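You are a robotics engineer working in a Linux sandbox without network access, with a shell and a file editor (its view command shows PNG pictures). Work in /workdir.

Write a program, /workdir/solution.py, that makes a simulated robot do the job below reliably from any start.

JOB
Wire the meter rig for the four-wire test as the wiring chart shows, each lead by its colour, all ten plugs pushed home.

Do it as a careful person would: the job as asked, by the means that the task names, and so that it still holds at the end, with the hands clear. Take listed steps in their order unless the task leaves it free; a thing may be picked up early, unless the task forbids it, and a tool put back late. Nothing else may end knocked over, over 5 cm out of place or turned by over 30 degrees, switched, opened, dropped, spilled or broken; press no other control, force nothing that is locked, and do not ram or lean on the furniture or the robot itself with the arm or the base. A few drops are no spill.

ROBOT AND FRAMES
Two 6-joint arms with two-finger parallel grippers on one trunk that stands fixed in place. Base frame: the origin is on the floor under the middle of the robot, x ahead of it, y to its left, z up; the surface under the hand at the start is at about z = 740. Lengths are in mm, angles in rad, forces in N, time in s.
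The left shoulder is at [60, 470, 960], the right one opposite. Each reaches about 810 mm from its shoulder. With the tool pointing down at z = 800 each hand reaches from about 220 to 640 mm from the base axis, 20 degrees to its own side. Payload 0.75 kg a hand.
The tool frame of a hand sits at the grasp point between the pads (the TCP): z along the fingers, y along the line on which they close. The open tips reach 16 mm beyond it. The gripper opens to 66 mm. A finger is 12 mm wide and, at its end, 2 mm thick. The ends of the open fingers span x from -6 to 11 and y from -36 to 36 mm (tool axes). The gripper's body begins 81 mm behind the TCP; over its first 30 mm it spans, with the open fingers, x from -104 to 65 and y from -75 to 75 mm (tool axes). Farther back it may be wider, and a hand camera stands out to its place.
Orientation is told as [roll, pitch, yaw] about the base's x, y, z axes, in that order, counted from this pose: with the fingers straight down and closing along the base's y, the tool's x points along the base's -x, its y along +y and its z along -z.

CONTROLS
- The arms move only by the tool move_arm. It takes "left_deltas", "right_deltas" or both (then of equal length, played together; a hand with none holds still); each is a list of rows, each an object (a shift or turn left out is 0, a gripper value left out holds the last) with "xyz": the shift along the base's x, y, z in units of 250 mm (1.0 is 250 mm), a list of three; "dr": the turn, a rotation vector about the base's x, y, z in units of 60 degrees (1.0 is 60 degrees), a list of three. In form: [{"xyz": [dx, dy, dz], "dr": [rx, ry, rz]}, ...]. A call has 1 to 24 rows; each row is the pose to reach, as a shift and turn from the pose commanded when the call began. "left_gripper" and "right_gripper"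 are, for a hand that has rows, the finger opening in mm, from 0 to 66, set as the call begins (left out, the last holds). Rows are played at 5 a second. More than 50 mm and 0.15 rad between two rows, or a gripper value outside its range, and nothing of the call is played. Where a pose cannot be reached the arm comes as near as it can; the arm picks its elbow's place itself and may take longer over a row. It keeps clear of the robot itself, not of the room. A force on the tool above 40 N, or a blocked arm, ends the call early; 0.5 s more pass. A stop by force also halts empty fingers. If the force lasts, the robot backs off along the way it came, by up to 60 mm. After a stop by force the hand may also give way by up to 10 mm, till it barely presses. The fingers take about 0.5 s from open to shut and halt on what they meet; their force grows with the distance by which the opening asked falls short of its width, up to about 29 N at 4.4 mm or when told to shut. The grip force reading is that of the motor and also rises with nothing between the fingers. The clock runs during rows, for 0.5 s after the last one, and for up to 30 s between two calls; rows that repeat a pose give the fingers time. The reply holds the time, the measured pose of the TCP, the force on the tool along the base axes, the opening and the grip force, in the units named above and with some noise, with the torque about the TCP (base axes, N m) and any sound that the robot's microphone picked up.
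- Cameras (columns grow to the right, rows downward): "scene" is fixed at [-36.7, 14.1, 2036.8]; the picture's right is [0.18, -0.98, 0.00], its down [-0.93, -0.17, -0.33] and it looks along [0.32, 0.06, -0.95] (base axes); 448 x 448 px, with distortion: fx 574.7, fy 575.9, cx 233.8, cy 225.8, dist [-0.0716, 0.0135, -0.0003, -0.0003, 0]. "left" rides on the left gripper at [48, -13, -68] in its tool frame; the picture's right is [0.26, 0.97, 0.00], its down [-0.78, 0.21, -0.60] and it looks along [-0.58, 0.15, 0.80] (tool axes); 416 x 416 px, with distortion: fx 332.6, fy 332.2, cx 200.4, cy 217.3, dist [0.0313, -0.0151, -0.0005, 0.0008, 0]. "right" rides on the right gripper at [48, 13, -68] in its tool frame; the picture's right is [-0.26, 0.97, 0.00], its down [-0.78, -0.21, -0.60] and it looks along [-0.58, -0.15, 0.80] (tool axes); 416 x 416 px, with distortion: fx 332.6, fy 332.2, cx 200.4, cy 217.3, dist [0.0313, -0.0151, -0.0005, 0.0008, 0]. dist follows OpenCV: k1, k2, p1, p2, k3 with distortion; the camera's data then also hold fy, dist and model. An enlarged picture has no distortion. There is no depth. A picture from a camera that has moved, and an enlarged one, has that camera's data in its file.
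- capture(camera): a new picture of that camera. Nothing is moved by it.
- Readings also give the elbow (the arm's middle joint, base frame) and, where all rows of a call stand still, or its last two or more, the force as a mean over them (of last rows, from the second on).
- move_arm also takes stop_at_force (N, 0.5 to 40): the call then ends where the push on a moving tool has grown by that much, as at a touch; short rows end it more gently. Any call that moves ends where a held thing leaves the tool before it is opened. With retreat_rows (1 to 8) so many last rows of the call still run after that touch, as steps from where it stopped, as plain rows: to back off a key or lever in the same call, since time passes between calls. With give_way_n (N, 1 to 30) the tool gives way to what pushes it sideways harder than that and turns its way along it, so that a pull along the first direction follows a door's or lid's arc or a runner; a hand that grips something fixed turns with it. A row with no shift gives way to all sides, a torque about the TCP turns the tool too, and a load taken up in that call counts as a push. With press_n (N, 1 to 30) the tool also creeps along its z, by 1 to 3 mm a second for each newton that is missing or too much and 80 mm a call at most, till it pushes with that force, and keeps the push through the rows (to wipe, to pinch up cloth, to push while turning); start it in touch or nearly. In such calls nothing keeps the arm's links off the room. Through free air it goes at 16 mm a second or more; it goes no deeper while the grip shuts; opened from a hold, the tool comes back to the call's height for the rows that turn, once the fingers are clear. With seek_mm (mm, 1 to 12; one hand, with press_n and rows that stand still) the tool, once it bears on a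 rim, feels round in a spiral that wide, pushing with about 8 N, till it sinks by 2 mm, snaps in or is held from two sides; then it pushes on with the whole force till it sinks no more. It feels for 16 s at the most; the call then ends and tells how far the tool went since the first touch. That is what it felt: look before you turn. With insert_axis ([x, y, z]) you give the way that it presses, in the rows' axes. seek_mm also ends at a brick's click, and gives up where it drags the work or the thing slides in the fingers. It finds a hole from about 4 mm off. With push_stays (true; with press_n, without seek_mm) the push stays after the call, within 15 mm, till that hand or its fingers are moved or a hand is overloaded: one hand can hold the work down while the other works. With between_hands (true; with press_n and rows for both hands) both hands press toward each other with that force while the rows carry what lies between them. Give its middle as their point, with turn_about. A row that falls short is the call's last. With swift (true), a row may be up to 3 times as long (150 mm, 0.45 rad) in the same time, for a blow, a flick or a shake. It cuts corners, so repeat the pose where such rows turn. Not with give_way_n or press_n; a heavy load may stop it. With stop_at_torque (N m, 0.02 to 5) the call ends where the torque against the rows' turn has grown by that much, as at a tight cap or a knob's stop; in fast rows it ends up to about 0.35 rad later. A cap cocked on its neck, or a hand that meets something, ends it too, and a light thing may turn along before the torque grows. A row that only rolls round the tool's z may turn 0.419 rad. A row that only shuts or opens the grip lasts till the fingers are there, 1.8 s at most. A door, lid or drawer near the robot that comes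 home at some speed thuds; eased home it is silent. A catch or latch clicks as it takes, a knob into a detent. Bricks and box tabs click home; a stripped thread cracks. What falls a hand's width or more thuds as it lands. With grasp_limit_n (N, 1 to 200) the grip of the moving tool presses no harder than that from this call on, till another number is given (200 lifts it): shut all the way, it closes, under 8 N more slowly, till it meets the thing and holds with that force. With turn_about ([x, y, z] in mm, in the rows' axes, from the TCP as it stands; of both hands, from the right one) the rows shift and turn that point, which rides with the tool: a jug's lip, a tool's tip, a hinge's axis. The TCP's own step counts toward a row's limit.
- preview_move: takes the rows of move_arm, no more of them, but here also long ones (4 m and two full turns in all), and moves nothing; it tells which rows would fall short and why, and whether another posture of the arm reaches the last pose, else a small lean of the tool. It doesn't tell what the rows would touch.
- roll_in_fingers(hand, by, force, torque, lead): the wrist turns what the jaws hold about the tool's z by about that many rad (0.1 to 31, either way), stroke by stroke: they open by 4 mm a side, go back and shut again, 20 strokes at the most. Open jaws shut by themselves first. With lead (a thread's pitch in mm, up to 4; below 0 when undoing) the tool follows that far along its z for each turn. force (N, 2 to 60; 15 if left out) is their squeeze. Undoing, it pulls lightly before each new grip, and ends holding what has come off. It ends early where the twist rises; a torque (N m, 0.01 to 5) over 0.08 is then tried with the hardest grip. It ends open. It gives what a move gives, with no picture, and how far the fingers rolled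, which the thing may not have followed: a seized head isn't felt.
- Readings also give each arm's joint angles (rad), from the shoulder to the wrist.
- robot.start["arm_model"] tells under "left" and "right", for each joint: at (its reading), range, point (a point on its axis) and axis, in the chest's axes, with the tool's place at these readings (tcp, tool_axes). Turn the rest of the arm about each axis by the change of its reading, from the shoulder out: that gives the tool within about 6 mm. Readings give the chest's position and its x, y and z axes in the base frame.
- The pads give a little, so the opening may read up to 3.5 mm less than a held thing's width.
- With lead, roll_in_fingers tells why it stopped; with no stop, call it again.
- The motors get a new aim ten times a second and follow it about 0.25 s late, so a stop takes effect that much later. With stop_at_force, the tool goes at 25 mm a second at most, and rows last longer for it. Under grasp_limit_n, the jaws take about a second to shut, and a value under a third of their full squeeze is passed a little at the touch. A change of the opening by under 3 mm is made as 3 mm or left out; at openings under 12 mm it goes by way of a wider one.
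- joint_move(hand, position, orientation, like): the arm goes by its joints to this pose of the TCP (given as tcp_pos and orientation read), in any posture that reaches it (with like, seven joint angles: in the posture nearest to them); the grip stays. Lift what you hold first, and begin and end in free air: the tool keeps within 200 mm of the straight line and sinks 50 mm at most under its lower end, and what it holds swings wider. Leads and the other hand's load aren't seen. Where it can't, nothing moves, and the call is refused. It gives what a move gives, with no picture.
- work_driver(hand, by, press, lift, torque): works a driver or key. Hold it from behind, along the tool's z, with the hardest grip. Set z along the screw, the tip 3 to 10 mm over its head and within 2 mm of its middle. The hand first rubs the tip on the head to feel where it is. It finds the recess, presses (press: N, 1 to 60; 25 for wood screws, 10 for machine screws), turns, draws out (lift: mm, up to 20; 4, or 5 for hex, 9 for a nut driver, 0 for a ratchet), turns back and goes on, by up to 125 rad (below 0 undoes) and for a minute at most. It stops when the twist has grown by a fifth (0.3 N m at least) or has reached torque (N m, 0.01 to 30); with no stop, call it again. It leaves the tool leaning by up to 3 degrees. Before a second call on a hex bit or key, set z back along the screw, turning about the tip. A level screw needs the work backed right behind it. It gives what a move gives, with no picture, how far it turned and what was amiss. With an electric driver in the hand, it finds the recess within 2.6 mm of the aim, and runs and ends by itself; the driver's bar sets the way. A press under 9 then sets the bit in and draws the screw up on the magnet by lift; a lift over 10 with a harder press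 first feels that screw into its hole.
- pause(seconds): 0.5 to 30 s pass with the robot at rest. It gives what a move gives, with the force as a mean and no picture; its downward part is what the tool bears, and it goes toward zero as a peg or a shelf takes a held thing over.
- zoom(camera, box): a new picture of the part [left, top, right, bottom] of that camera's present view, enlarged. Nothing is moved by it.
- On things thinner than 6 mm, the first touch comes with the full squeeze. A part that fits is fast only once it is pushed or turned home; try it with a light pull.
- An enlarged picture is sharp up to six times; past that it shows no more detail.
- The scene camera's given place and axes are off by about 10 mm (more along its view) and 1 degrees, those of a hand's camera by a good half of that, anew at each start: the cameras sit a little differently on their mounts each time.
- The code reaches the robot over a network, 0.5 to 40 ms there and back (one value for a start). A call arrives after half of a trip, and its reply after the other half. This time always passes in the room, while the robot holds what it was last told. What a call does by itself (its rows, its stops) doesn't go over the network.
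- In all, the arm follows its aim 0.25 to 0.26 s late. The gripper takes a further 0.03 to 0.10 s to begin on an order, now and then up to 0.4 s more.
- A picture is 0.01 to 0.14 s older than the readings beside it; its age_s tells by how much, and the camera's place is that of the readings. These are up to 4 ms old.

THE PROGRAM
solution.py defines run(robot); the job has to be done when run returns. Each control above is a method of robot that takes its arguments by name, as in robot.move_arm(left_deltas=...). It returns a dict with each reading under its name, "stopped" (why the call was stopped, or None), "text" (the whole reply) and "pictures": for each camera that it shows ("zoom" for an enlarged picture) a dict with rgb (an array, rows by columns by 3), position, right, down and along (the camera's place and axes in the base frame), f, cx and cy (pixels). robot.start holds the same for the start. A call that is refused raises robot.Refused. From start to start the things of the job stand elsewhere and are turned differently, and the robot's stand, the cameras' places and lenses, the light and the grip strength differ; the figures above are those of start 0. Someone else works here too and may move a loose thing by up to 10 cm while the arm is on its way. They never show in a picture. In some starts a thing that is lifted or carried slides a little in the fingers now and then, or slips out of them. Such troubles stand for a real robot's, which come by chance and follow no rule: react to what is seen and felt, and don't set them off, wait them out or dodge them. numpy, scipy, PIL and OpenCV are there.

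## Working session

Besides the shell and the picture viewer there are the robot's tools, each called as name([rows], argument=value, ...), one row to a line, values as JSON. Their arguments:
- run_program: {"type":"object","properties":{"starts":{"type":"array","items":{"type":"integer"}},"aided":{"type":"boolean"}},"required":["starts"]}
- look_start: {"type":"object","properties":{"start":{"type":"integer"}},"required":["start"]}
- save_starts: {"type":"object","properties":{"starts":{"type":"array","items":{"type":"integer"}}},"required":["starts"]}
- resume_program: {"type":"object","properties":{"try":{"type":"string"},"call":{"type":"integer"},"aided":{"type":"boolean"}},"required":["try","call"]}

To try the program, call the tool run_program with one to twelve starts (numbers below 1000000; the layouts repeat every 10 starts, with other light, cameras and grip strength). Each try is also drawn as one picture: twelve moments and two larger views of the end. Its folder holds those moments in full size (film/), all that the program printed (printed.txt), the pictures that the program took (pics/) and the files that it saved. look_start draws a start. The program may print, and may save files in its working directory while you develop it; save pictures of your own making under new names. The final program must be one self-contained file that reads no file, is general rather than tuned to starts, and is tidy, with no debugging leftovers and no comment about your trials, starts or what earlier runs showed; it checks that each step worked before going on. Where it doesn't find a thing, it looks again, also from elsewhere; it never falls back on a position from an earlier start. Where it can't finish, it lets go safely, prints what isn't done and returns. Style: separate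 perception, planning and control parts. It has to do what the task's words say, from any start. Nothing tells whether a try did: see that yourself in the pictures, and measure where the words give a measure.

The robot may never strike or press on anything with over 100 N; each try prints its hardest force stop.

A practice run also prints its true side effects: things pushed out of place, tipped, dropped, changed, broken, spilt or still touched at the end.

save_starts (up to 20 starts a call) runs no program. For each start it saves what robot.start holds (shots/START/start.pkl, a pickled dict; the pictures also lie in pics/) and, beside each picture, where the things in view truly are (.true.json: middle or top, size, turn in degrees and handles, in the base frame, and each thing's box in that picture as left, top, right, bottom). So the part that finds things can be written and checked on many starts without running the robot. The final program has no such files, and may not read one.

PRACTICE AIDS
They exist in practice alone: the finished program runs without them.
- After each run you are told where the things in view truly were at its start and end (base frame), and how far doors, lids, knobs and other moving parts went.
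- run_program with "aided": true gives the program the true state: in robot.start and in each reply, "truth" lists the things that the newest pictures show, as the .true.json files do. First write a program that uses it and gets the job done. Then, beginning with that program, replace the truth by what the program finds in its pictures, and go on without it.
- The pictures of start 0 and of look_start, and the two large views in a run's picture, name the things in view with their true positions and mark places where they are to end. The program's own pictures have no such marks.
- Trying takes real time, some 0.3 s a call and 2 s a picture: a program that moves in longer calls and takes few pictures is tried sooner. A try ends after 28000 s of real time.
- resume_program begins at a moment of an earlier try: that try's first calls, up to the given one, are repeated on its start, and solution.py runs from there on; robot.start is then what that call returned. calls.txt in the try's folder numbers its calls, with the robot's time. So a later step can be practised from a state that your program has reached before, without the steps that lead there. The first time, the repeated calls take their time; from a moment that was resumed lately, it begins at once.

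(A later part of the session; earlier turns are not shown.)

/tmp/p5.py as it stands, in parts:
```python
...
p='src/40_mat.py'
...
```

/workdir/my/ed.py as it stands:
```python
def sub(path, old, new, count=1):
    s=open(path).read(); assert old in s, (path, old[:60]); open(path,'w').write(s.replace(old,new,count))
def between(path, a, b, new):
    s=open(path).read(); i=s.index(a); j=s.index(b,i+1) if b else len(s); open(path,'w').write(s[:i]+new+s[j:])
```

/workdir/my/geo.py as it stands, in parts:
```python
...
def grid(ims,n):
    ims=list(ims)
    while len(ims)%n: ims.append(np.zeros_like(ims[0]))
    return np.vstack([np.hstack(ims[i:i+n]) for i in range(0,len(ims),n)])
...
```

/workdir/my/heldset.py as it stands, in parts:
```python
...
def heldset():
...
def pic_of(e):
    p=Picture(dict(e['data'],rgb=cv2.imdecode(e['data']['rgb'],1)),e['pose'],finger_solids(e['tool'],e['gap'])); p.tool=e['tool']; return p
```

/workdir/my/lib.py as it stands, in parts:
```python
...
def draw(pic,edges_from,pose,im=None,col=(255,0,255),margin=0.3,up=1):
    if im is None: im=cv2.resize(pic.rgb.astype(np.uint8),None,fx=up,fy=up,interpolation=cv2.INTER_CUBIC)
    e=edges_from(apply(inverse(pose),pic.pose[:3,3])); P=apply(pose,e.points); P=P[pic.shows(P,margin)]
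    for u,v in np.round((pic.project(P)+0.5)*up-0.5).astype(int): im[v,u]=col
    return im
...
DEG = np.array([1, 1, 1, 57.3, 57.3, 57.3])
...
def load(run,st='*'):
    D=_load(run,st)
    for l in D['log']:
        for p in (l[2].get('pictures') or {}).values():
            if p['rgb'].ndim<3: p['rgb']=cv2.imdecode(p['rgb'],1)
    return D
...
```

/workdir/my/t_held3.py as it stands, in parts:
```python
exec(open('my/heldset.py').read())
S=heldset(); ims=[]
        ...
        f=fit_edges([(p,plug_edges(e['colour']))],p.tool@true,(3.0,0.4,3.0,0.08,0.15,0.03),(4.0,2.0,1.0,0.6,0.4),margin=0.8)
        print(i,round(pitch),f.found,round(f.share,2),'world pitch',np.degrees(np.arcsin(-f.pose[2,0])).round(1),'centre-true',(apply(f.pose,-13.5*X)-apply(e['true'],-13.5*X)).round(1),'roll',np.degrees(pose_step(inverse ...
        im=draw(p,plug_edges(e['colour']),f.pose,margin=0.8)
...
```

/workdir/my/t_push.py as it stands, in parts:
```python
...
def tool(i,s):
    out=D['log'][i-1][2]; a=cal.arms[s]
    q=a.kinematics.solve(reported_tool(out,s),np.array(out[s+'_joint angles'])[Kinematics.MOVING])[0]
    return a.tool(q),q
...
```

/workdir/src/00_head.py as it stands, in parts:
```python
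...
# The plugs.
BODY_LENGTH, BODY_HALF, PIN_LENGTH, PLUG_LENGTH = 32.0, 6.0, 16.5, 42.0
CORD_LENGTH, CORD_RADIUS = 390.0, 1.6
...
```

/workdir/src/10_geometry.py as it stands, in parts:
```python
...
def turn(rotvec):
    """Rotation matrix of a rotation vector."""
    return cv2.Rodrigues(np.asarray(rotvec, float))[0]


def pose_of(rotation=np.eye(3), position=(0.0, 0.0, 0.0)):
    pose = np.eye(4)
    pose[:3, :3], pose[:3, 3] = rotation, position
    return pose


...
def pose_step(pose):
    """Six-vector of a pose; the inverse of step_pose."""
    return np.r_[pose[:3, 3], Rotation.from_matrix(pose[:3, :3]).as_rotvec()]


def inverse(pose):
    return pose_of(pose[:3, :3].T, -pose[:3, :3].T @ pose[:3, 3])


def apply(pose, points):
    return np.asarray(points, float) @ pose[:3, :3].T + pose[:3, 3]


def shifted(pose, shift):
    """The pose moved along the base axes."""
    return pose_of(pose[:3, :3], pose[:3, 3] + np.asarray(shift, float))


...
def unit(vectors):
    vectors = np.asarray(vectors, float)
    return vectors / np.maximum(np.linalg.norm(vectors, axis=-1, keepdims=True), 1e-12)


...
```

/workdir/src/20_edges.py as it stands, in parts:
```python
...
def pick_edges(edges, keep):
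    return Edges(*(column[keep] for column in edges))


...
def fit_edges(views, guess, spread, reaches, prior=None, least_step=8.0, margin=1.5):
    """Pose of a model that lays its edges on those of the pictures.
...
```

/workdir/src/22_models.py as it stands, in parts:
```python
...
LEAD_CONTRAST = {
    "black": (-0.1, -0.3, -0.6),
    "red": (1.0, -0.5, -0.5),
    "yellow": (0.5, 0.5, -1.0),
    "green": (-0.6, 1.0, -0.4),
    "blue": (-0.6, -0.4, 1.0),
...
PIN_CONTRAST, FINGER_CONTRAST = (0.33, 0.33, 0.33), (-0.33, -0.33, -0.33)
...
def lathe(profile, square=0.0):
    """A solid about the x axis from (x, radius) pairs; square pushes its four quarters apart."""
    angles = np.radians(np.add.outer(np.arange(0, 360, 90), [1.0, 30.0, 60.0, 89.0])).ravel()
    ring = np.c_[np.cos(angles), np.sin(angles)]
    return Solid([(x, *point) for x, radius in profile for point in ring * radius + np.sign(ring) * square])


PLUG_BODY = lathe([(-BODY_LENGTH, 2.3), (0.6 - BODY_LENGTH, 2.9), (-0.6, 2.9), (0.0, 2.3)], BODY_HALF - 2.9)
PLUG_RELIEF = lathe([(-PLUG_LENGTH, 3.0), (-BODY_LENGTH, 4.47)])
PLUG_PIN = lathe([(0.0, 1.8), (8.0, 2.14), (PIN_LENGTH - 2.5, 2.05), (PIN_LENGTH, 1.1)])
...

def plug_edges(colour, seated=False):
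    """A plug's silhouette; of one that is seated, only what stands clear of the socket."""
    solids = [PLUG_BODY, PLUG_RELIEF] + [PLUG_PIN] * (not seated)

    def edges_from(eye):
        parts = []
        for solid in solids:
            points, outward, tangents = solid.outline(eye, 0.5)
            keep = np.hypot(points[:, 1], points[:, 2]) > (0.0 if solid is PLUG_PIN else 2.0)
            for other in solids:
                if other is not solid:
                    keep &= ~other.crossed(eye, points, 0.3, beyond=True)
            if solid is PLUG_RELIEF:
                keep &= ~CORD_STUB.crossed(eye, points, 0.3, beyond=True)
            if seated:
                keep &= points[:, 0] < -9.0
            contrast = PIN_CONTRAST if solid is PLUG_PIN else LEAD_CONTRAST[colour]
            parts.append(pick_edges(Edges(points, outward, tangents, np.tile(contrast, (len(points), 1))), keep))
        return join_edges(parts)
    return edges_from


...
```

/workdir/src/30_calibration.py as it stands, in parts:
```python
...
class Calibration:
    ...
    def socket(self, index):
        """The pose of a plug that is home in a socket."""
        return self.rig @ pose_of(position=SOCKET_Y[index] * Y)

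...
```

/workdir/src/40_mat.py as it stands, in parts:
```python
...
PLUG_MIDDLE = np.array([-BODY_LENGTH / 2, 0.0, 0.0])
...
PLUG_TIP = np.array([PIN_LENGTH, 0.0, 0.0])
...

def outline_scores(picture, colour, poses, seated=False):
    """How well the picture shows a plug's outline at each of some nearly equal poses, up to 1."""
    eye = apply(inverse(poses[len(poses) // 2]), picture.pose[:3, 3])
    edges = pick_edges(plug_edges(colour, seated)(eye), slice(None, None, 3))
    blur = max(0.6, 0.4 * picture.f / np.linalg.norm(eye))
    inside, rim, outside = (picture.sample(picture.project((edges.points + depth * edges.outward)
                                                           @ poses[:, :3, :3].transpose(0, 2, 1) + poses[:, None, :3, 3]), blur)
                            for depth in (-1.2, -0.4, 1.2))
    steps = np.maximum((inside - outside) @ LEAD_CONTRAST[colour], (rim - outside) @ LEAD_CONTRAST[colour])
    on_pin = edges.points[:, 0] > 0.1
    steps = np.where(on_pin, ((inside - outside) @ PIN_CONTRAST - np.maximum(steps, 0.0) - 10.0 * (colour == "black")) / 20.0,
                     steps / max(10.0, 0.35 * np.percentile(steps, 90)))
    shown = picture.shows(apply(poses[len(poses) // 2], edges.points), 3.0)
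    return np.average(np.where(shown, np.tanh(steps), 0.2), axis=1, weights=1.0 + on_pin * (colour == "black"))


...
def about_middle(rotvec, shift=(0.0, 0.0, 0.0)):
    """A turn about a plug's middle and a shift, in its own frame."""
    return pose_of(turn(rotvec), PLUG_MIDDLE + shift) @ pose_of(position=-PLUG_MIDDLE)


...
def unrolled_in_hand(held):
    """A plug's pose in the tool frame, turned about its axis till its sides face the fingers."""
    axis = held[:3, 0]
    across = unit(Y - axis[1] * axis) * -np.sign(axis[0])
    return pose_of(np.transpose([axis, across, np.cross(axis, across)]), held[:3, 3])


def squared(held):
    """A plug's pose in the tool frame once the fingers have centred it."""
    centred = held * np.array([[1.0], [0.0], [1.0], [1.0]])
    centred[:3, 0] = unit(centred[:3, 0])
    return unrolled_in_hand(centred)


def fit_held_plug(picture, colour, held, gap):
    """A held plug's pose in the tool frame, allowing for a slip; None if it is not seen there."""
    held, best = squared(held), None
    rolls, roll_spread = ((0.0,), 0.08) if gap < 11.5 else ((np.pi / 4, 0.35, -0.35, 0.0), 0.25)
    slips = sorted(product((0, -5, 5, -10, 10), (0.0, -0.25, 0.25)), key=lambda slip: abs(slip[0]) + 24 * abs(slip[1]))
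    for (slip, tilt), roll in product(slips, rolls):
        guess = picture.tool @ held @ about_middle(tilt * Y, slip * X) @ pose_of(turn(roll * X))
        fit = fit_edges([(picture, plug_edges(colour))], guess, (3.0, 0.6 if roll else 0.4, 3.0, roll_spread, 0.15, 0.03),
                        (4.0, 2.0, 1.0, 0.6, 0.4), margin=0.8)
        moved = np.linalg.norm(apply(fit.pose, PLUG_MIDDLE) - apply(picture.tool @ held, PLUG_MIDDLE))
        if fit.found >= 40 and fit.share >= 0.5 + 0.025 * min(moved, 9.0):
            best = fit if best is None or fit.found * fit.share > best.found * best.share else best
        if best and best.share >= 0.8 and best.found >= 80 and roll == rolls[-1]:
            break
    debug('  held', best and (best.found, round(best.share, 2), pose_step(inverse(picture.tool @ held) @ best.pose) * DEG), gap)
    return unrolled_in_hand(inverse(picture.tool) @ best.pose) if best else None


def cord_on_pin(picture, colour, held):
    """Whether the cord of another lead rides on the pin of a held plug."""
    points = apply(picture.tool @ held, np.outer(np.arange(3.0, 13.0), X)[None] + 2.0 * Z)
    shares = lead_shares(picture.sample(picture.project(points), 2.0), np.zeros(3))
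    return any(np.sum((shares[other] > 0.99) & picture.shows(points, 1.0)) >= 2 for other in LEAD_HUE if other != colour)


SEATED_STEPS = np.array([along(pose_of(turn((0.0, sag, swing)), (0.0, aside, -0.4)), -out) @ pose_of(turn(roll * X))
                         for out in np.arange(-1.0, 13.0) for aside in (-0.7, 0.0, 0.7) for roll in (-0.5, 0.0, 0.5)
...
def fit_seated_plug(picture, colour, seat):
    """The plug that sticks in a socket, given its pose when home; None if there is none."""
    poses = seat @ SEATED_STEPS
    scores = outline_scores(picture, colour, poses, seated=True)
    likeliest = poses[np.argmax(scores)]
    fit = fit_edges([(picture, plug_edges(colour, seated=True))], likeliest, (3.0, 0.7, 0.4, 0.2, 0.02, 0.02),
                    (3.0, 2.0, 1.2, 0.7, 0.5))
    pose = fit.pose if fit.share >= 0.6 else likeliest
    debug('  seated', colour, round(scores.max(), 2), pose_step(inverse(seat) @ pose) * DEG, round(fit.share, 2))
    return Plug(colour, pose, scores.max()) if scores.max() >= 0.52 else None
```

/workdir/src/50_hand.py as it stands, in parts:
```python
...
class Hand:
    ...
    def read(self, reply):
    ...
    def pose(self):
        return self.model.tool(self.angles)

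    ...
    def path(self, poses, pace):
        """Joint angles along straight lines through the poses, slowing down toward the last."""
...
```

View /workdir/my/show.png

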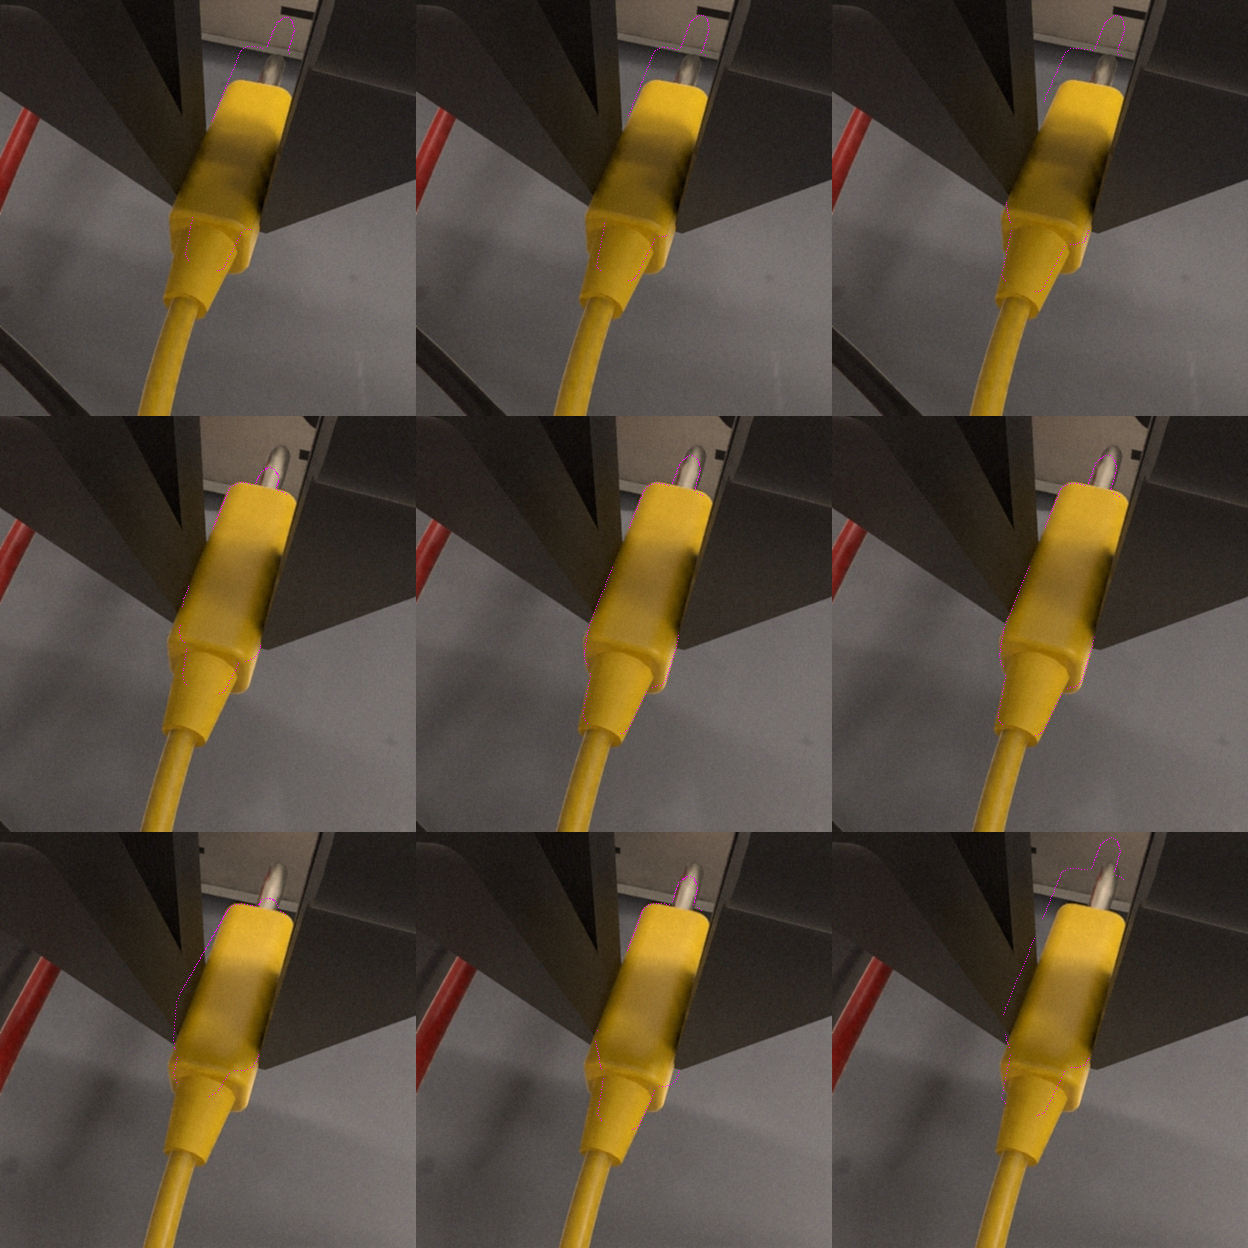

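```bash
cd /workdir && cat > my/t_held4.py <<'P'
exec(open('my/heldset.py').read())
S=heldset(); ims=[]
def nopin(colour):
    f=plug_edges(colour)
    def g(eye):
        e=f(eye); return pick_edges(e,e.points[:,0]<0.1)
    return g
for run,st,i in ((30,18,1135),):
    e=[e for e in S if (e['run'],e['st'],e['i'])==(run,st,i)][0]; p=pic_of(e); print(e['line'])
    true=squared(inverse(p.tool)@e['true']@about_middle(-0.4*Y))
    f0=fit_edges([(p,plug_edges(e['colour']))],p.tool@true,(3.0,0.4,3.0,0.08,0.15,0.03),(4.0,2.0,1.0,0.6,0.4),margin=0.8)
    g=unrolled_in_hand(inverse(p.tool)@f0.pose); sight=unit(apply(inverse(p.tool@g),p.pose[:3,3])-PLUG_MIDDLE); print('sight',sight, np.linalg.norm(apply(inverse(p.tool@g),p.pose[:3,3])-PLUG_MIDDLE))
    for dp in (6,3,0,-3,-6,-9):
        G=p.tool@g@about_middle(np.radians(dp)*Y)
        f=fit_edges([(p,nopin(e['colour']))],G,(6.0,1.0,6.0,0.1,0.001,0.03),(3.0,2.0,1.0,0.6,0.4),margin=0.8)
        print(dp,f.found,round(f.share,2),'world pitch',np.degrees(np.arcsin(-f.pose[2,0])).round(1),(pose_step(inverse(G)@f.pose)*DEG).round(1), apply(inverse(p.tool)@f.pose,PLUG_MIDDLE))
        im=draw(p,plug_edges(e['colour']),f.pose,margin=0.8,up=2)
        ims.append(np.ascontiguousarray(im[::-1,::-1][20:720,290:620]))
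put('show',grid(ims,6))
P
python3 my/t_held4.py
```

```text
[1136]   held (131, 0.71, array([-0.24,  0.28,  2.  ,  7.09, -5.29,  1.53])) 10.9
sight [-0.7  -0.12  0.7 ] 101.21877394465983
6 108 0.72 world pitch 0.1 [-1.8  0.1  2.1 14.  -0.   1.4] [ 0.84 -0.28  8.24]
3 115 0.76 world pitch -2.8 [-1.7 -0.   1.6 13.  -0.   0.6] [ 1.03 -0.2   8.75]
0 126 0.85 world pitch -5.7 [-1.1 -0.3  0.8  7.3 -0.  -0.3] [ 0.7  -0.19  9.74]
-3 119 0.89 world pitch -8.7 [-0.9 -0.5  0.4  4.4 -0.  -1. ] [ 0.68 -0.18 10.24]
-6 108 0.96 world pitch -11.7 [-0.5 -0.5 -0.4  2.  -0.  -1.7] [ 0.39 -0.04 11.12]
-9 114 0.97 world pitch -14.8 [-0.  -0.6 -1.3 -0.4  0.  -2.3] [ 0.02  0.11 12.08]
```

View /workdir/my/show.png

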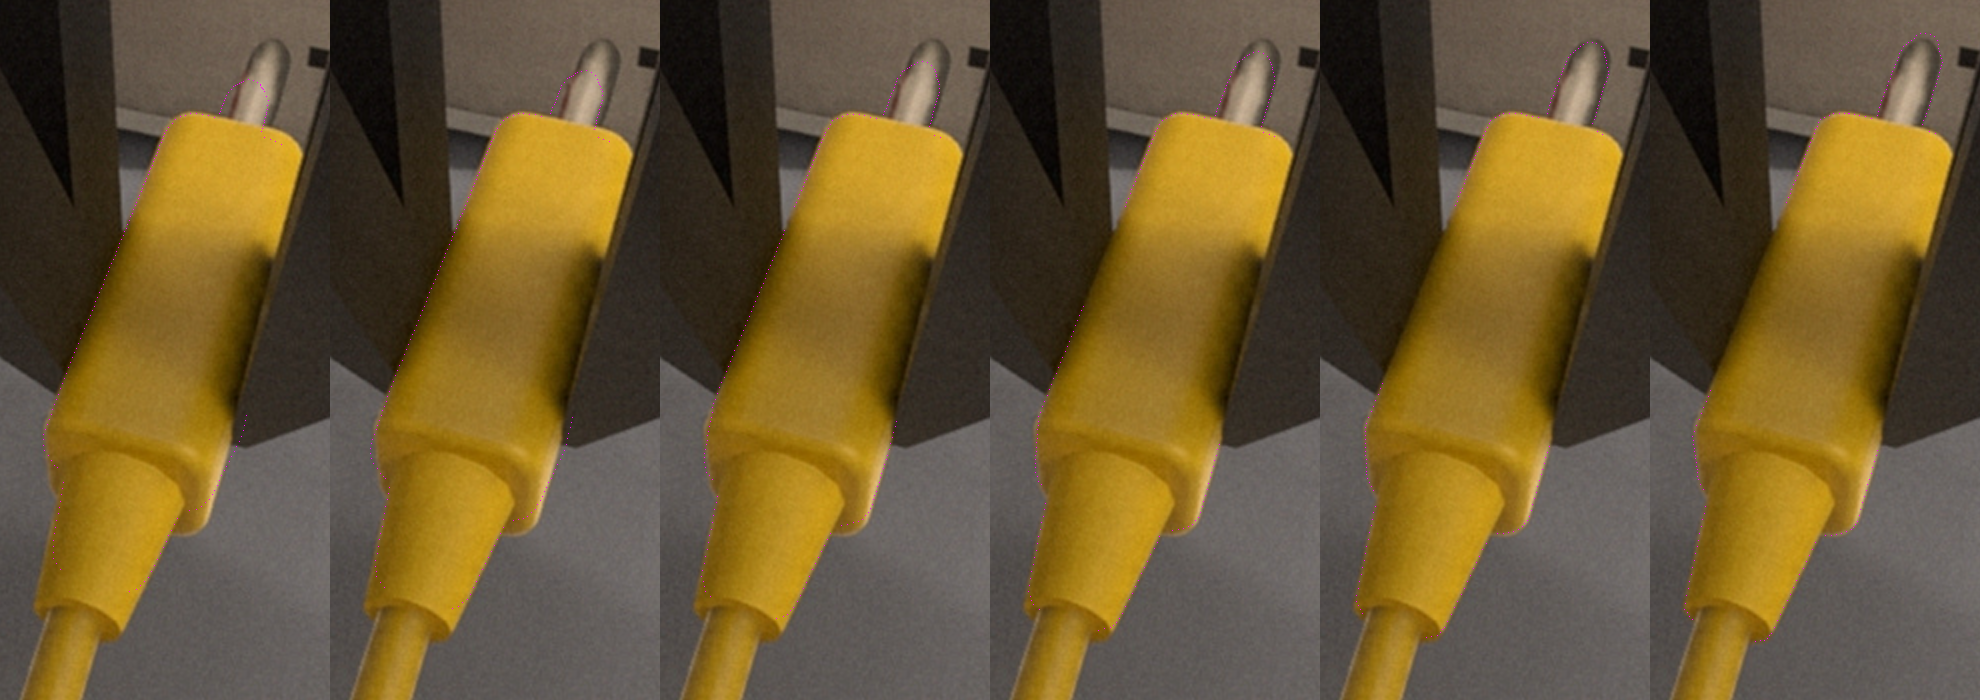

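```bash
cd /workdir && cat > my/t_held5.py <<'P'
exec(open('my/heldset.py').read())
S=[e for e in heldset() if e['gap']<11.5]
def variant(colour,mode):
    f=plug_edges(colour)
    def g(eye):
        e=f(eye); pin=e.points[:,0]>0.1
        if mode=='nopin': return pick_edges(e,~pin)
        if mode=='dark': return e._replace(contrast=e.contrast*np.where(pin,-1,1)[:,None])
        return e
    return g
SP=(3.0,0.4,3.0,0.08,0.15,0.03); R=(4.0,2.0,1.0,0.6,0.4)
def fit(p,c,g,mode,R=R,sp=SP,prior=None): return fit_edges([(p,variant(c,mode))],g,sp,R,margin=0.8,prior=prior)
def wp(pose): return np.degrees(np.arcsin(-pose[2,0]))
if not os.path.exists('my/held_ref.pkl'):
    ref=[]
    for e in S:
        p=pic_of(e); best=None; tp=np.radians(wp(e['true']))
        for sign,dx in product((0,-2),(0,-5,-9)):
            g=p.tool@squared(inverse(p.tool)@shifted(e['true']@about_middle(sign*tp*Y),dx*X))
            f=fit(p,e['colour'],g,'nopin',sp=(4.0,0.4,3.0,0.08,0.01,0.03))
            if best is None or f.found*f.share>best[0].found*best[0].share: best=f,np.degrees(tp)*(1+sign)
        ref.append((best[0].pose,best[1],best[0].found,best[0].share))
    pickle.dump(ref,open('my/held_ref.pkl','wb'))
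ref=pickle.load(open('my/held_ref.pkl','rb'))
if __name__=='__main__':
  rng=np.random.default_rng(0); rows=[]
  for e,(pose,tp,n,sh) in zip(S,ref):
    if sh<0.7: continue
    p=pic_of(e); c=e['colour']; base=squared(inverse(p.tool)@pose)
    g=p.tool@base@about_middle(rng.normal()*0.06*Y,rng.normal(size=3)*(1.0,0,1.0))
    A=fit(p,c,g,'bright'); B=fit(p,c,g,'nopin'); B2=fit(p,c,B.pose,'nopin',R=(1.0,0.6,0.4,0.4),prior=g)
    Cs=[fit(p,c,B.pose,m,R=(0.6,0.4,0.4),prior=g) for m in ('bright','dark')]; C=max(Cs,key=lambda f:f.found)
    Ds=[A,fit(p,c,g,'dark')]; Dd=max(Ds,key=lambda f:f.found*f.share)
    rows.append((c,e['side'],[wp(f.pose)-tp for f in (A,B,B2,C,Dd)],[f.share for f in (A,B,B2,C,Dd)],(e['run'],e['st'],e['i'])))
  pickle.dump(rows,open('my/held_rows.pkl','wb'))
  print(len(rows),'of',len(S))
  for c in list(LEAD_CONTRAST)+[None]:
    E=np.array([r[2] for r in rows if c in (None,r[0])]); Sh=np.array([r[3] for r in rows if c in (None,r[0])])
    print(c,len(E),'med',np.median(E,0),'p90',np.percentile(abs(E),90,axis=0),'>3',(abs(E)>3).sum(0),'share',np.median(Sh,0))
P
time python3 my/t_held5.py
```

```text
381 of 396
black 78 med [-0.33 -0.79 -0.8  -0.61 -0.51] p90 [3.04 2.34 2.29 2.5  2.57] >3 [8 5 4 5 6] share [0.87 0.97 0.97 0.89 0.89]
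red 64 med [-0.51 -0.69 -0.72 -0.53 -0.42] p90 [1.56 2.26 2.27 2.01 1.7 ] >3 [2 3 3 5 2] share [0.91 1.   1.   0.92 0.93]
yellow 108 med [-0.16 -0.65 -0.65 -0.22 -0.22] p90 [3.73 2.34 2.46 1.91 2.86] >3 [16  7  8  7 11] share [0.83 0.99 0.99 0.89 0.89]
green 66 med [-0.18 -0.61 -0.62 -0.21 -0.22] p90 [3.29 1.49 1.6  1.37 1.94] >3 [7 1 1 3 4] share [0.84 0.99 0.99 0.91 0.91]
blue 65 med [-0.39 -0.82 -0.82 -0.43 -0.43] p90 [3.42 1.83 1.85 1.59 1.85] >3 [8 4 4 3 4] share [0.86 0.99 0.98 0.89 0.89]
None 381 med [-0.28 -0.7  -0.72 -0.41 -0.34] p90 [3.29 2.07 2.13 2.01 2.32] >3 [41 20 20 23 27] share [0.87 0.99 0.99 0.9  0.9 ]
real	1m6.509s
user	1m5.324s
sys	0m0.793s
```

```bash
cd /workdir && cat > my/t_held6.py <<'P'
__name__='x'
exec(open('my/t_held5.py').read())
rng=np.random.default_rng(0); rows=[]
for e,(pose,tp,n,sh) in zip(S,ref):
    if sh<0.7: continue
    p=pic_of(e); c=e['colour']; base=squared(inverse(p.tool)@pose)
    g=p.tool@base@about_middle(rng.normal()*0.04*Y,rng.normal(size=3)*(1.0,0,1.0))
    A=fit(p,c,g,'bright'); B=fit(p,c,g,'nopin')
    Cs=[fit(p,c,B.pose,m,R=(0.6,0.4,0.4),prior=g) for m in ('bright','dark')]; C=max(Cs,key=lambda f:f.found)
    s=min((tp,-tp),key=lambda t:abs(wp(B.pose)+0.7-t))
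    cen=apply(e['true'],-13.5*X); tipz=cen[2]-30*np.sin(np.radians(s))
    rows.append((c,e['side'],(e['run'],e['st']),[wp(f.pose)-s for f in (A,B,C)],[apply(f.pose,PLUG_TIP)[2]-tipz for f in (A,B,C)],[f.share for f in (A,B,C)],e['i'],B.found))
pickle.dump(rows,open('my/held_rows.pkl','wb'))
P
python3 my/t_held6.py; python3 - <<'P'
import pickle,numpy as np
np.set_printoptions(precision=2,suppress=True,linewidth=200)
rows=pickle.load(open('/workdir/my/held_rows.pkl','rb'))
E=np.array([r[3] for r in rows]); T=np.array([r[4] for r in rows])
keys=[(r[1],r[2]) for r in rows]
for k in set(keys):
    m=np.array([x==k for x in keys]); T[m]-=np.median(T[m][:,0])
for c in ('black','red','yellow','green','blue',None):
    m=np.array([c in (None,r[0]) for r in rows]); e=E[m]; t=T[m]
    print(c,'pitch med',np.median(e,0),'p90',np.percentile(abs(e-np.median(E,0)),90,axis=0),'| tip med',np.median(t,0),'p90',np.percentile(abs(t-np.median(T,0)),90,axis=0),'>2',(abs(t)>2).sum(0))
for r,e,t in zip(rows,E,T):
    if abs(e[1]+0.7)>2.2: print(r[0],r[1],r[2],r[6],e,t,np.round(r[5],2),r[7])
P
```

```text
black pitch med [-0.39 -0.81 -0.66] p90 [2.37 1.19 1.75] | tip med [-0.36 -0.08 -0.18] p90 [1.85 1.26 1.26] >2 [6 5 4]
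red pitch med [-0.51 -0.67 -0.47] p90 [1.   0.86 0.83] | tip med [0.16 0.39 0.23] p90 [1.25 1.26 1.44] >2 [1 2 2]
yellow pitch med [-0.15 -0.68 -0.25] p90 [3.71 1.02 0.96] | tip med [0.1  0.37 0.23] p90 [2.04 0.9  0.96] >2 [13  6  6]
green pitch med [-0.33 -0.87 -0.47] p90 [2.55 0.92 1.  ] | tip med [-0.06  0.11 -0.06] p90 [1.31 0.92 0.88] >2 [5 1 1]
blue pitch med [-0.51 -0.97 -0.51] p90 [3.5  1.04 0.96] | tip med [0.09 0.21 0.17] p90 [1.15 0.99 1.01] >2 [5 0 0]
None pitch med [-0.35 -0.78 -0.47] p90 [3.03 1.08 1.09] | tip med [0.   0.18 0.09] p90 [1.64 1.05 1.14] >2 [30 14 13]
black left (24, 7) 691 [ 0.23 -3.22 -3.45] [0.58 3.96 3.98] [0.86 0.86 0.66] 104
blue right (25, 11) 363 [6.29 4.91 5.66] [-0.89 -0.87 -1.1 ] [0.39 0.59 0.43] 64
red left (25, 12) 438 [-4.3  -7.74 -8.  ] [4.02 7.16 7.23] [0.61 0.85 0.64] 126
black left (25, 14) 173 [ 1.66 -3.09 -2.98] [-1.26  3.32  3.29] [0.92 0.81 0.61] 96
yellow left (30, 12) 599 [-3.78  4.78  4.48] [ 1.51 -0.    0.04] [0.66 0.65 0.6 ] 98
yellow left (30, 12) 1992 [18.07 21.55 16.72] [-6.77 -6.24 -5.61] [0.84 0.81 0.83] 88
yellow left (30, 12) 2022 [ 9.34 11.97 12.41] [-5.92 -7.86 -8.01] [0.62 0.82 0.52] 62
yellow left (30, 12) 2047 [-20.55 -12.13 -12.57] [14.61  3.86  4.27] [0.66 0.72 0.51] 57
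yellow left (30, 12) 2070 [-21.73  -4.17  -4.26] [16.01  1.74  1.82] [0.71 0.73 0.54] 93
yellow left (30, 12) 2130 [ -7.77 -14.13 -14.04] [2.21 3.66 3.69] [0.55 0.81 0.52] 63
black left (30, 18) 141 [ 0.85 -5.63 -5.85] [-1.27  5.48  5.48] [0.87 0.77 0.62] 92
green right (30, 18) 997 [-2.43  6.76  6.8 ] [ 0.61 -4.72 -4.69] [0.83 0.89 0.6 ] 62
red left (30, 9) 850 [1.93 1.58 1.97] [1.64 1.95 1.58] [0.57 0.8  0.6 ] 94
```

```bash
cd /workdir && cp -r src src_bak30 && python3 - <<'P'
exec(open('my/ed.py').read())
sub('src/22_models.py','''def plug_edges(colour, seated=False):
    """A plug's silhouette; of one that is seated, only what stands clear of the socket."""
    solids = [PLUG_BODY, PLUG_RELIEF] + [PLUG_PIN] * (not seated)
''','''def plug_edges(colour, up_to=np.inf):
    """A plug's silhouette, up to a place along its x."""
    solids = [PLUG_BODY, PLUG_RELIEF, PLUG_PIN]
''')
sub('src/22_models.py','''            keep = np.hypot(points[:, 1], points[:, 2]) > (0.0 if solid is PLUG_PIN else 2.0)
''','''            keep = (points[:, 0] < up_to) & (np.hypot(points[:, 1], points[:, 2]) > (0.0 if solid is PLUG_PIN else 2.0))
''')
sub('src/22_models.py','''            if seated:
                keep &= points[:, 0] < -9.0
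''','')
sub('src/40_mat.py','def outline_scores(picture, colour, poses, seated=False):','def outline_scores(picture, colour, poses, up_to=np.inf):')
sub('src/40_mat.py','plug_edges(colour, seated)(eye)','plug_edges(colour, up_to)(eye)')
sub('src/40_mat.py','outline_scores(picture, colour, poses, seated=True)','outline_scores(picture, colour, poses, CLEAR_OF_SOCKET)')
sub('src/40_mat.py','plug_edges(colour, seated=True)','plug_edges(colour, CLEAR_OF_SOCKET)')
sub('src/40_mat.py','SEATED_STEPS = np.array','CLEAR_OF_SOCKET = -9.0\nSEATED_STEPS = np.array')
between('src/40_mat.py','def fit_held_plug(','def cord_on_pin(','''def fit_held_plug(picture, colour, held, gap):
    """A held plug's pose in the tool frame, allowing for a slip; None if it is not seen there.

    The pin is left out, for it shows light or dark with what is behind it.
    """
    held, best = squared(held), None
    rolls, roll_spread = ((0.0,), 0.08) if gap < 11.5 else ((np.pi / 4, 0.35, -0.35, 0.0), 0.25)
    slips = sorted(product((0, -5, 5, -10, 10), (0.0, -0.12, 0.12, -0.3, 0.3)), key=lambda slip: abs(slip[0]) + 24 * abs(slip[1]))
    for (slip, tilt), roll in product(slips, rolls):
        guess = picture.tool @ held @ about_middle(tilt * Y, slip * X) @ pose_of(turn(roll * X))
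        fit = fit_edges([(picture, plug_edges(colour, up_to=0.1))], guess,
                        (3.0, 0.6 if roll else 0.4, 3.0, roll_spread, 0.15, 0.03), (4.0, 2.0, 1.0, 0.6, 0.4), margin=0.8)
        moved = np.linalg.norm(apply(fit.pose, PLUG_MIDDLE) - apply(picture.tool @ held, PLUG_MIDDLE))
        if fit.found >= 40 and fit.share >= 0.6 + 0.025 * min(moved, 9.0):
            best = fit if best is None or fit.found * fit.share ** 2 > best.found * best.share ** 2 else best
        if best and best.share >= 0.93 and best.found >= 70 and roll == rolls[-1]:
            break
    debug('  held', best and (best.found, round(best.share, 2), pose_step(inverse(picture.tool @ held) @ best.pose) * DEG), gap)
    return unrolled_in_hand(inverse(picture.tool) @ best.pose) if best else None


''')
P
cat my/ed.py; grep -n "def cord_on_pin" -B4 src/40_mat.py
cat > my/t_held7.py <<'P'
__name__='x'
exec(open('my/t_held5.py').read())
if len(sys.argv)>1:
    L=float(sys.argv[1]); PLUG_RELIEF = lathe([(-L, 3.0), (-BODY_LENGTH, 4.47)])
rng=np.random.default_rng(0); rows=[]; last=[]
def debug(*a): last.append(a)
t0=time.process_time()
for e,(pose,tp,n,sh) in zip(S,ref):
    p=pic_of(e); c=e['colour']; base=squared(inverse(p.tool)@pose)
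    g=base@about_middle(rng.normal()*0.06*Y,rng.normal(size=3)*(1.0,0,1.0))
    f=fit_held_plug(p,c,g,e['gap'])
    if f is None: print('none',e['run'],e['st'],e['i'],c,e['line'][:50]); continue
    w=wp(p.tool@f); s=min((tp,-tp),key=lambda t:abs(w+0.7-t)); rows.append(w-s)
    if abs(w-s+0.6)>2.2: print(e['run'],e['st'],e['i'],c,round(w-s,1),last[-1][1][:2],e['line'][:34])
rows=np.array(rows); print(np.median(rows),np.percentile(abs(rows-np.median(rows)),90),(time.process_time()-t0)/len(S))
P
python3 my/t_held7.py & python3 my/t_held7.py 42.3 | tail -1; wait
```

```text
def sub(path, old, new, count=1):
    s=open(path).read(); assert old in s, (path, old[:60]); open(path,'w').write(s.replace(old,new,count))
def between(path, a, b, new):
    s=open(path).read(); i=s.index(a); j=s.index(b,i+1) if b else len(s); open(path,'w').write(s[:i]+new+s[j:])
224-    debug('  held', best and (best.found, round(best.share, 2), pose_step(inverse(picture.tool @ held) @ best.pose) * DEG), gap)
225-    return unrolled_in_hand(inverse(picture.tool) @ best.pose) if best else None
226-
227-
228:def cord_on_pin(picture, colour, held):
-0.06498063112443875 1.2188526131994692 0.07536210423989899
24 0 789 black -14.5 (72, 0.95) [790]   held (121, 0.97, array([ 5
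24 1 586 blue 6.8 (121, 0.84) [587]   held (122, 0.75, array([-0
24 1 1003 blue 14.6 (55, 0.7) [1004]   held (53, 0.7, array([ 1.
25 11 328 blue -6.0 (120, 0.83) [329]   held (148, 0.98, array([ 1
none 25 12 1251 black [1252]   held (147, 0.82, array([-0.19,  0.03, -1.
25 12 1289 black -14.3 (57, 0.81) [1290]   held (122, 0.8, array([ 0
25 18 1074 black 2.4 (79, 0.88) [1075]   held (120, 0.84, array([ 
30 11 804 blue 6.7 (114, 0.84) [805]   held (112, 0.84, array([ 0
30 12 599 yellow 7.6 (100, 0.71) [600]   held (108, 0.62, array([-0
30 12 759 yellow -32.3 (80, 0.7) [760]   held (70, 0.77, array([ 6.
30 12 900 yellow -13.2 (59, 0.82) [901]   held (77, 0.73, array([ 2.
30 12 1587 yellow -11.7 (77, 0.69) [1588]   held (118, 0.83, array([ 
30 12 1999 yellow -12.8 (64, 0.85) [2000]   held (105, 0.75, array([-
30 12 2022 yellow 7.3 (86, 0.83) [2023]   held (103, 0.69, array([-
30 12 2047 yellow 7.9 (64, 0.78) [2048]   held (128, 0.78, array([ 
30 12 2070 yellow 7.5 (88, 0.81) [2071]   held (129, 0.87, array([ 
30 12 2130 yellow -15.4 (63, 0.85) [2131]   held (118, 0.84, array([ 
30 18 957 green -8.6 (59, 0.88) [958]   held (111, 0.93, array([ 2
30 9 953 yellow 1.8 (82, 0.63) [954]   held (95, 0.57, array([ 0.
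-0.7527763580275677 1.0740996267107359 0.0757347596489899
```

```bash
cd /workdir && sed -i 's/BODY_LENGTH, BODY_HALF, PIN_LENGTH, PLUG_LENGTH = 32.0, 6.0, 16.5, 42.0/BODY_LENGTH, BODY_HALF, PIN_LENGTH, PLUG_LENGTH = 32.0, 6.0, 16.5, 42.2/' src/00_head.py && cat > my/t_held8.py <<'P'
__name__='x'
exec(open('my/t_held5.py').read())
ims=[]; last=[]
def debug(*a): last.append(a)
want=[(24,0,789),(24,1,586),(24,1,1003),(25,11,328),(25,12,1289),(30,11,804),(30,12,599),(30,12,900),(30,12,2022),(30,18,957)]
for e,(pose,tp,n,sh) in zip(S,ref):
    if (e['run'],e['st'],e['i']) not in want: continue
    p=pic_of(e); c=e['colour']; base=squared(inverse(p.tool)@pose)
    f=fit_held_plug(p,c,base,e['gap']); print(e['i'],'ref',n,round(sh,2),round(tp),last[-1][1],wp(p.tool@f).round(1))
    im=np.ascontiguousarray(draw(p,plug_edges(c),p.tool@f,margin=0.8)[::-1,::-1]); im=np.clip(255*(im/255.)**0.7,0,255).astype(np.uint8); cv2.putText(im,str(e['i']),(4,14),0,0.5,(255,255,0),1); ims.append(im[:,60:376])
put('show',grid(ims,5))
P
python3 my/t_held8.py
```

```text
789 ref 68 0.79 1 (65, 0.96, array([-10.66,   0.02,   1.06,  -0.89, -15.51,   4.42])) -14.2
586 ref 99 0.82 13 (123, 0.86, array([-0.15, -0.16,  0.06,  1.03,  0.42, -0.69])) 13.5
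1003 ref 50 0.49 0 (53, 0.71, array([-1.19,  0.1 , -1.85,  1.12, 17.17, -0.47])) 17.2
328 ref 90 0.82 0 (106, 0.84, array([ 0.72,  0.08,  1.58, -1.84, -2.35, -0.22])) -2.6
1289 ref 59 0.62 -2 (59, 0.83, array([ -8.89,   0.01,   1.27,   1.78, -14.57,   4.04])) -16.5
804 ref 90 0.81 1 (112, 0.81, array([-1.72, -0.02,  0.38,  4.38,  7.63,  1.32])) 8.6
599 ref 94 0.72 1 (97, 0.73, array([ 0.63, -0.15, -0.16, -4.43, -2.43, -0.79])) -1.7
900 ref 48 0.64 -1 (57, 0.76, array([-1.63,  0.09,  3.73, -1.03, -9.18, -1.9 ])) -13.2
2022 ref 84 0.82 -14 (87, 0.84, array([ 10.57,   1.84,   0.71, -13.84,   3.26,   5.15])) -6.4
957 ref 63 0.85 -1 (61, 0.87, array([-7.91, -0.06,  0.89,  0.75, -9.19, -2.24])) -10.1
```

View /workdir/my/show.png

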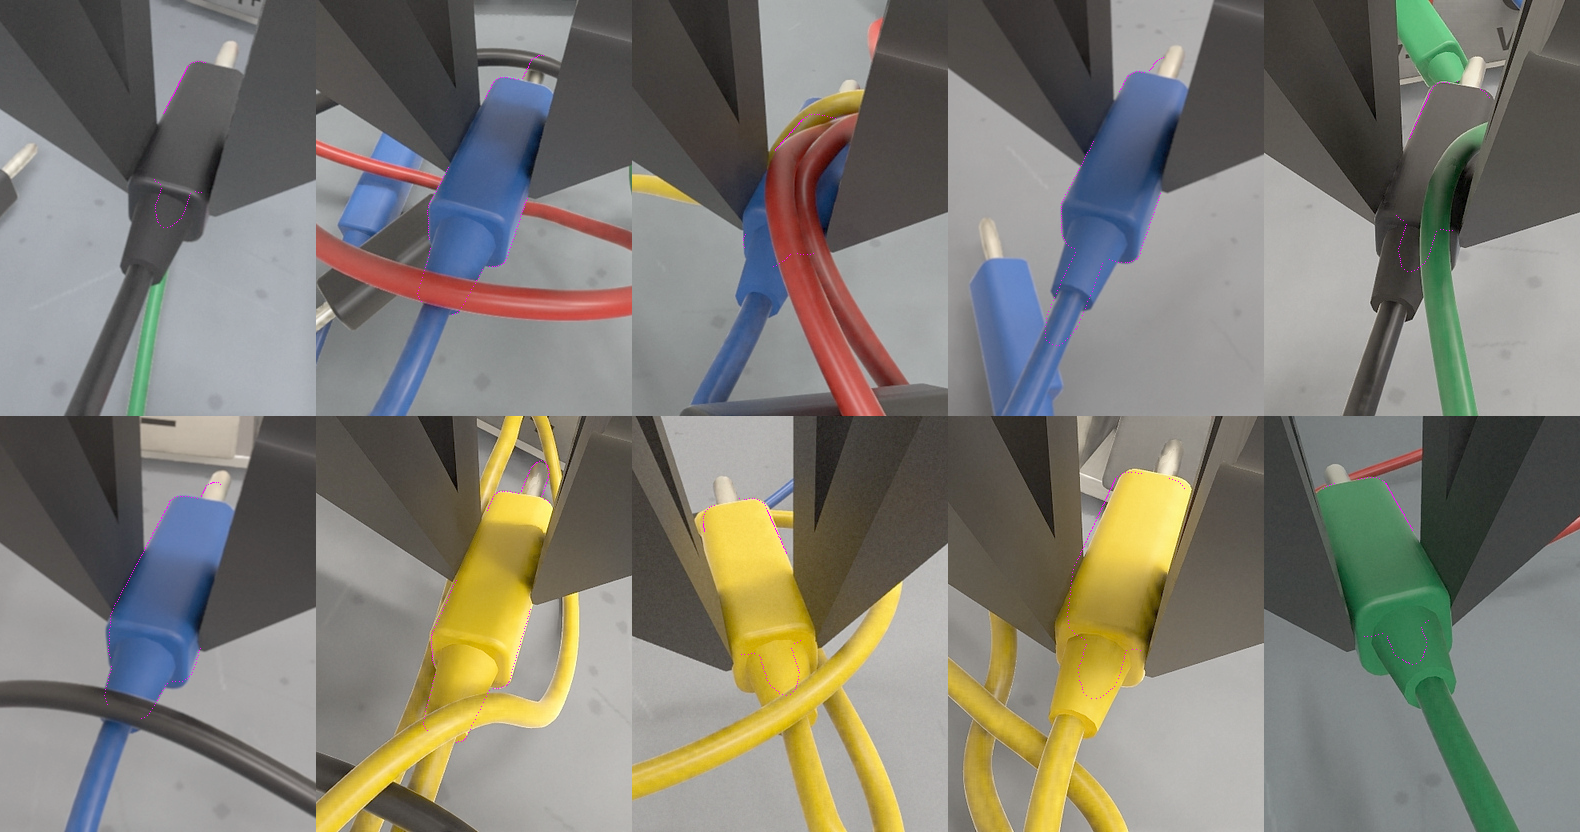

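```bash
cd /workdir && python3 - <<'P'
exec(open('my/ed.py').read())
sub('src/22_models.py','''def plug_edges(colour, up_to=np.inf):
    """A plug's silhouette, up to a place along its x."""''','''def plug_edges(colour, up_to=np.inf, pin_tone=1.0):
    """A plug's silhouette up to a place along its x, with a pin that shows light (tone 1) or dark (-1)."""''')
sub('src/22_models.py','contrast = PIN_CONTRAST if solid','contrast = np.multiply(pin_tone, PIN_CONTRAST) if solid')
between('src/40_mat.py','def fit_held_plug(','def cord_on_pin(','''def fit_body_first(picture, colour, guess, spread):
    """Fit of a plug that takes in its pin last, for that shows light or dark with what is behind it."""
    body = fit_edges([(picture, plug_edges(colour, up_to=0.1))], guess, spread, (4.0, 2.0, 1.0, 0.6), margin=0.8)
    return max((fit_edges([(picture, plug_edges(colour, pin_tone=tone))], body.pose, spread, (0.6, 0.4), guess, margin=0.8)
                for tone in (1.0, -1.0)), key=lambda fit: fit.found)


def fit_held_plug(picture, colour, held, gap):
    """A held plug's pose in the tool frame, allowing for a slip; None if it is not seen there."""
    held, best = squared(held), None
    rolls, roll_spread = ((0.0,), 0.08) if gap < 11.5 else ((np.pi / 4, 0.35, -0.35, 0.0), 0.25)
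    slips = product((0, -5, 5, -10, 10), (0.0, -0.12, 0.12, -0.3, 0.3))
    for (slip, tilt), roll in product(sorted(slips, key=lambda slip: abs(slip[0]) + 24 * abs(slip[1])), rolls):
        guess = picture.tool @ held @ about_middle(tilt * Y, slip * X) @ pose_of(turn(roll * X))
        fit = fit_body_first(picture, colour, guess, (3.0, 0.6 if roll else 0.4, 3.0, roll_spread, 0.15, 0.03))
        moved = np.linalg.norm(apply(fit.pose, PLUG_MIDDLE) - apply(picture.tool @ held, PLUG_MIDDLE))
        if fit.found >= 40 and fit.share >= 0.5 + 0.025 * min(moved, 9.0):
            best = fit if best is None or fit.found * fit.share > best.found * best.share else best
        if best and best.share >= 0.85 and best.found >= 100 and roll == rolls[-1]:
            break
    debug('  held', best and (best.found, round(best.share, 2), pose_step(inverse(picture.tool @ held) @ best.pose) * DEG), gap)
    return unrolled_in_hand(inverse(picture.tool) @ best.pose) if best else None


''')
P
python3 my/t_held7.py 42.2 & python3 my/t_held7.py 42.0 | tail -1; wait
```

```text
none 24 0 789 black [790]   held (121, 0.97, array([ 5.28, -0.02, -0.7
none 24 0 883 black [884]   held (132, 0.83, array([-0.57, -0.25,  0.2
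none 24 0 893 black [894]   held (132, 0.8, array([ 0.15, -0.36,  0.22
none 24 0 947 black [948]   held (111, 0.82, array([ 0.54,  0.11, -0.5
none 24 0 961 black [962]   held (129, 0.91, array([ 0.3 ,  0.33, -0.2
none 24 0 977 black [978]   held (129, 0.88, array([-0.86,  0.17,  0.8
24 1 586 blue 3.1 (133, 0.78) [587]   held (122, 0.75, array([-0
none 24 1 630 blue [631]   held (107, 0.94, array([ 0.12, -0.06, -0.0
24 1 1003 blue 22.1 (67, 0.8) [1004]   held (53, 0.7, array([ 1.
25 12 188 red 3.9 (132, 0.86) [189]   held (95, 0.74, array([ 0.
none 25 12 1251 black [1252]   held (147, 0.82, array([-0.19,  0.03, -1.
none 25 12 1289 black [1290]   held (122, 0.8, array([ 0.3 ,  0.26, -0.8
25 12 1547 yellow 36.4 (135, 0.75) [1548]   held (109, 0.67, array([-
none 30 11 428 blue [429]   held (117, 0.96, array([ 0.94,  0.02,  0.7
30 12 759 yellow -32.3 (90, 0.79) [760]   held (70, 0.77, array([ 6.
30 12 900 yellow -13.3 (70, 0.61) [901]   held (77, 0.73, array([ 2.
30 12 1051 black -20.9 (82, 0.76) [1052]   held (129, 0.82, array([-
30 12 1587 yellow -19.4 (96, 0.63) [1588]   held (118, 0.83, array([ 
30 12 1992 yellow 30.6 (148, 0.84) [1993]   held (110, 0.87, array([ 
30 12 2022 yellow 12.1 (80, 0.57) [2023]   held (103, 0.69, array([-
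none 30 12 2047 yellow [2048]   held (128, 0.78, array([ 2.55,  0.46,  0.
30 12 2070 yellow 8.7 (101, 0.65) [2071]   held (129, 0.87, array([ 
30 12 2130 yellow -36.7 (95, 0.8) [2131]   held (118, 0.84, array([ 
-0.2435929868032387 0.9514132615869162 0.15674376141666668
-0.44737604331271125 1.0618838776125579 0.17295873318434343
```

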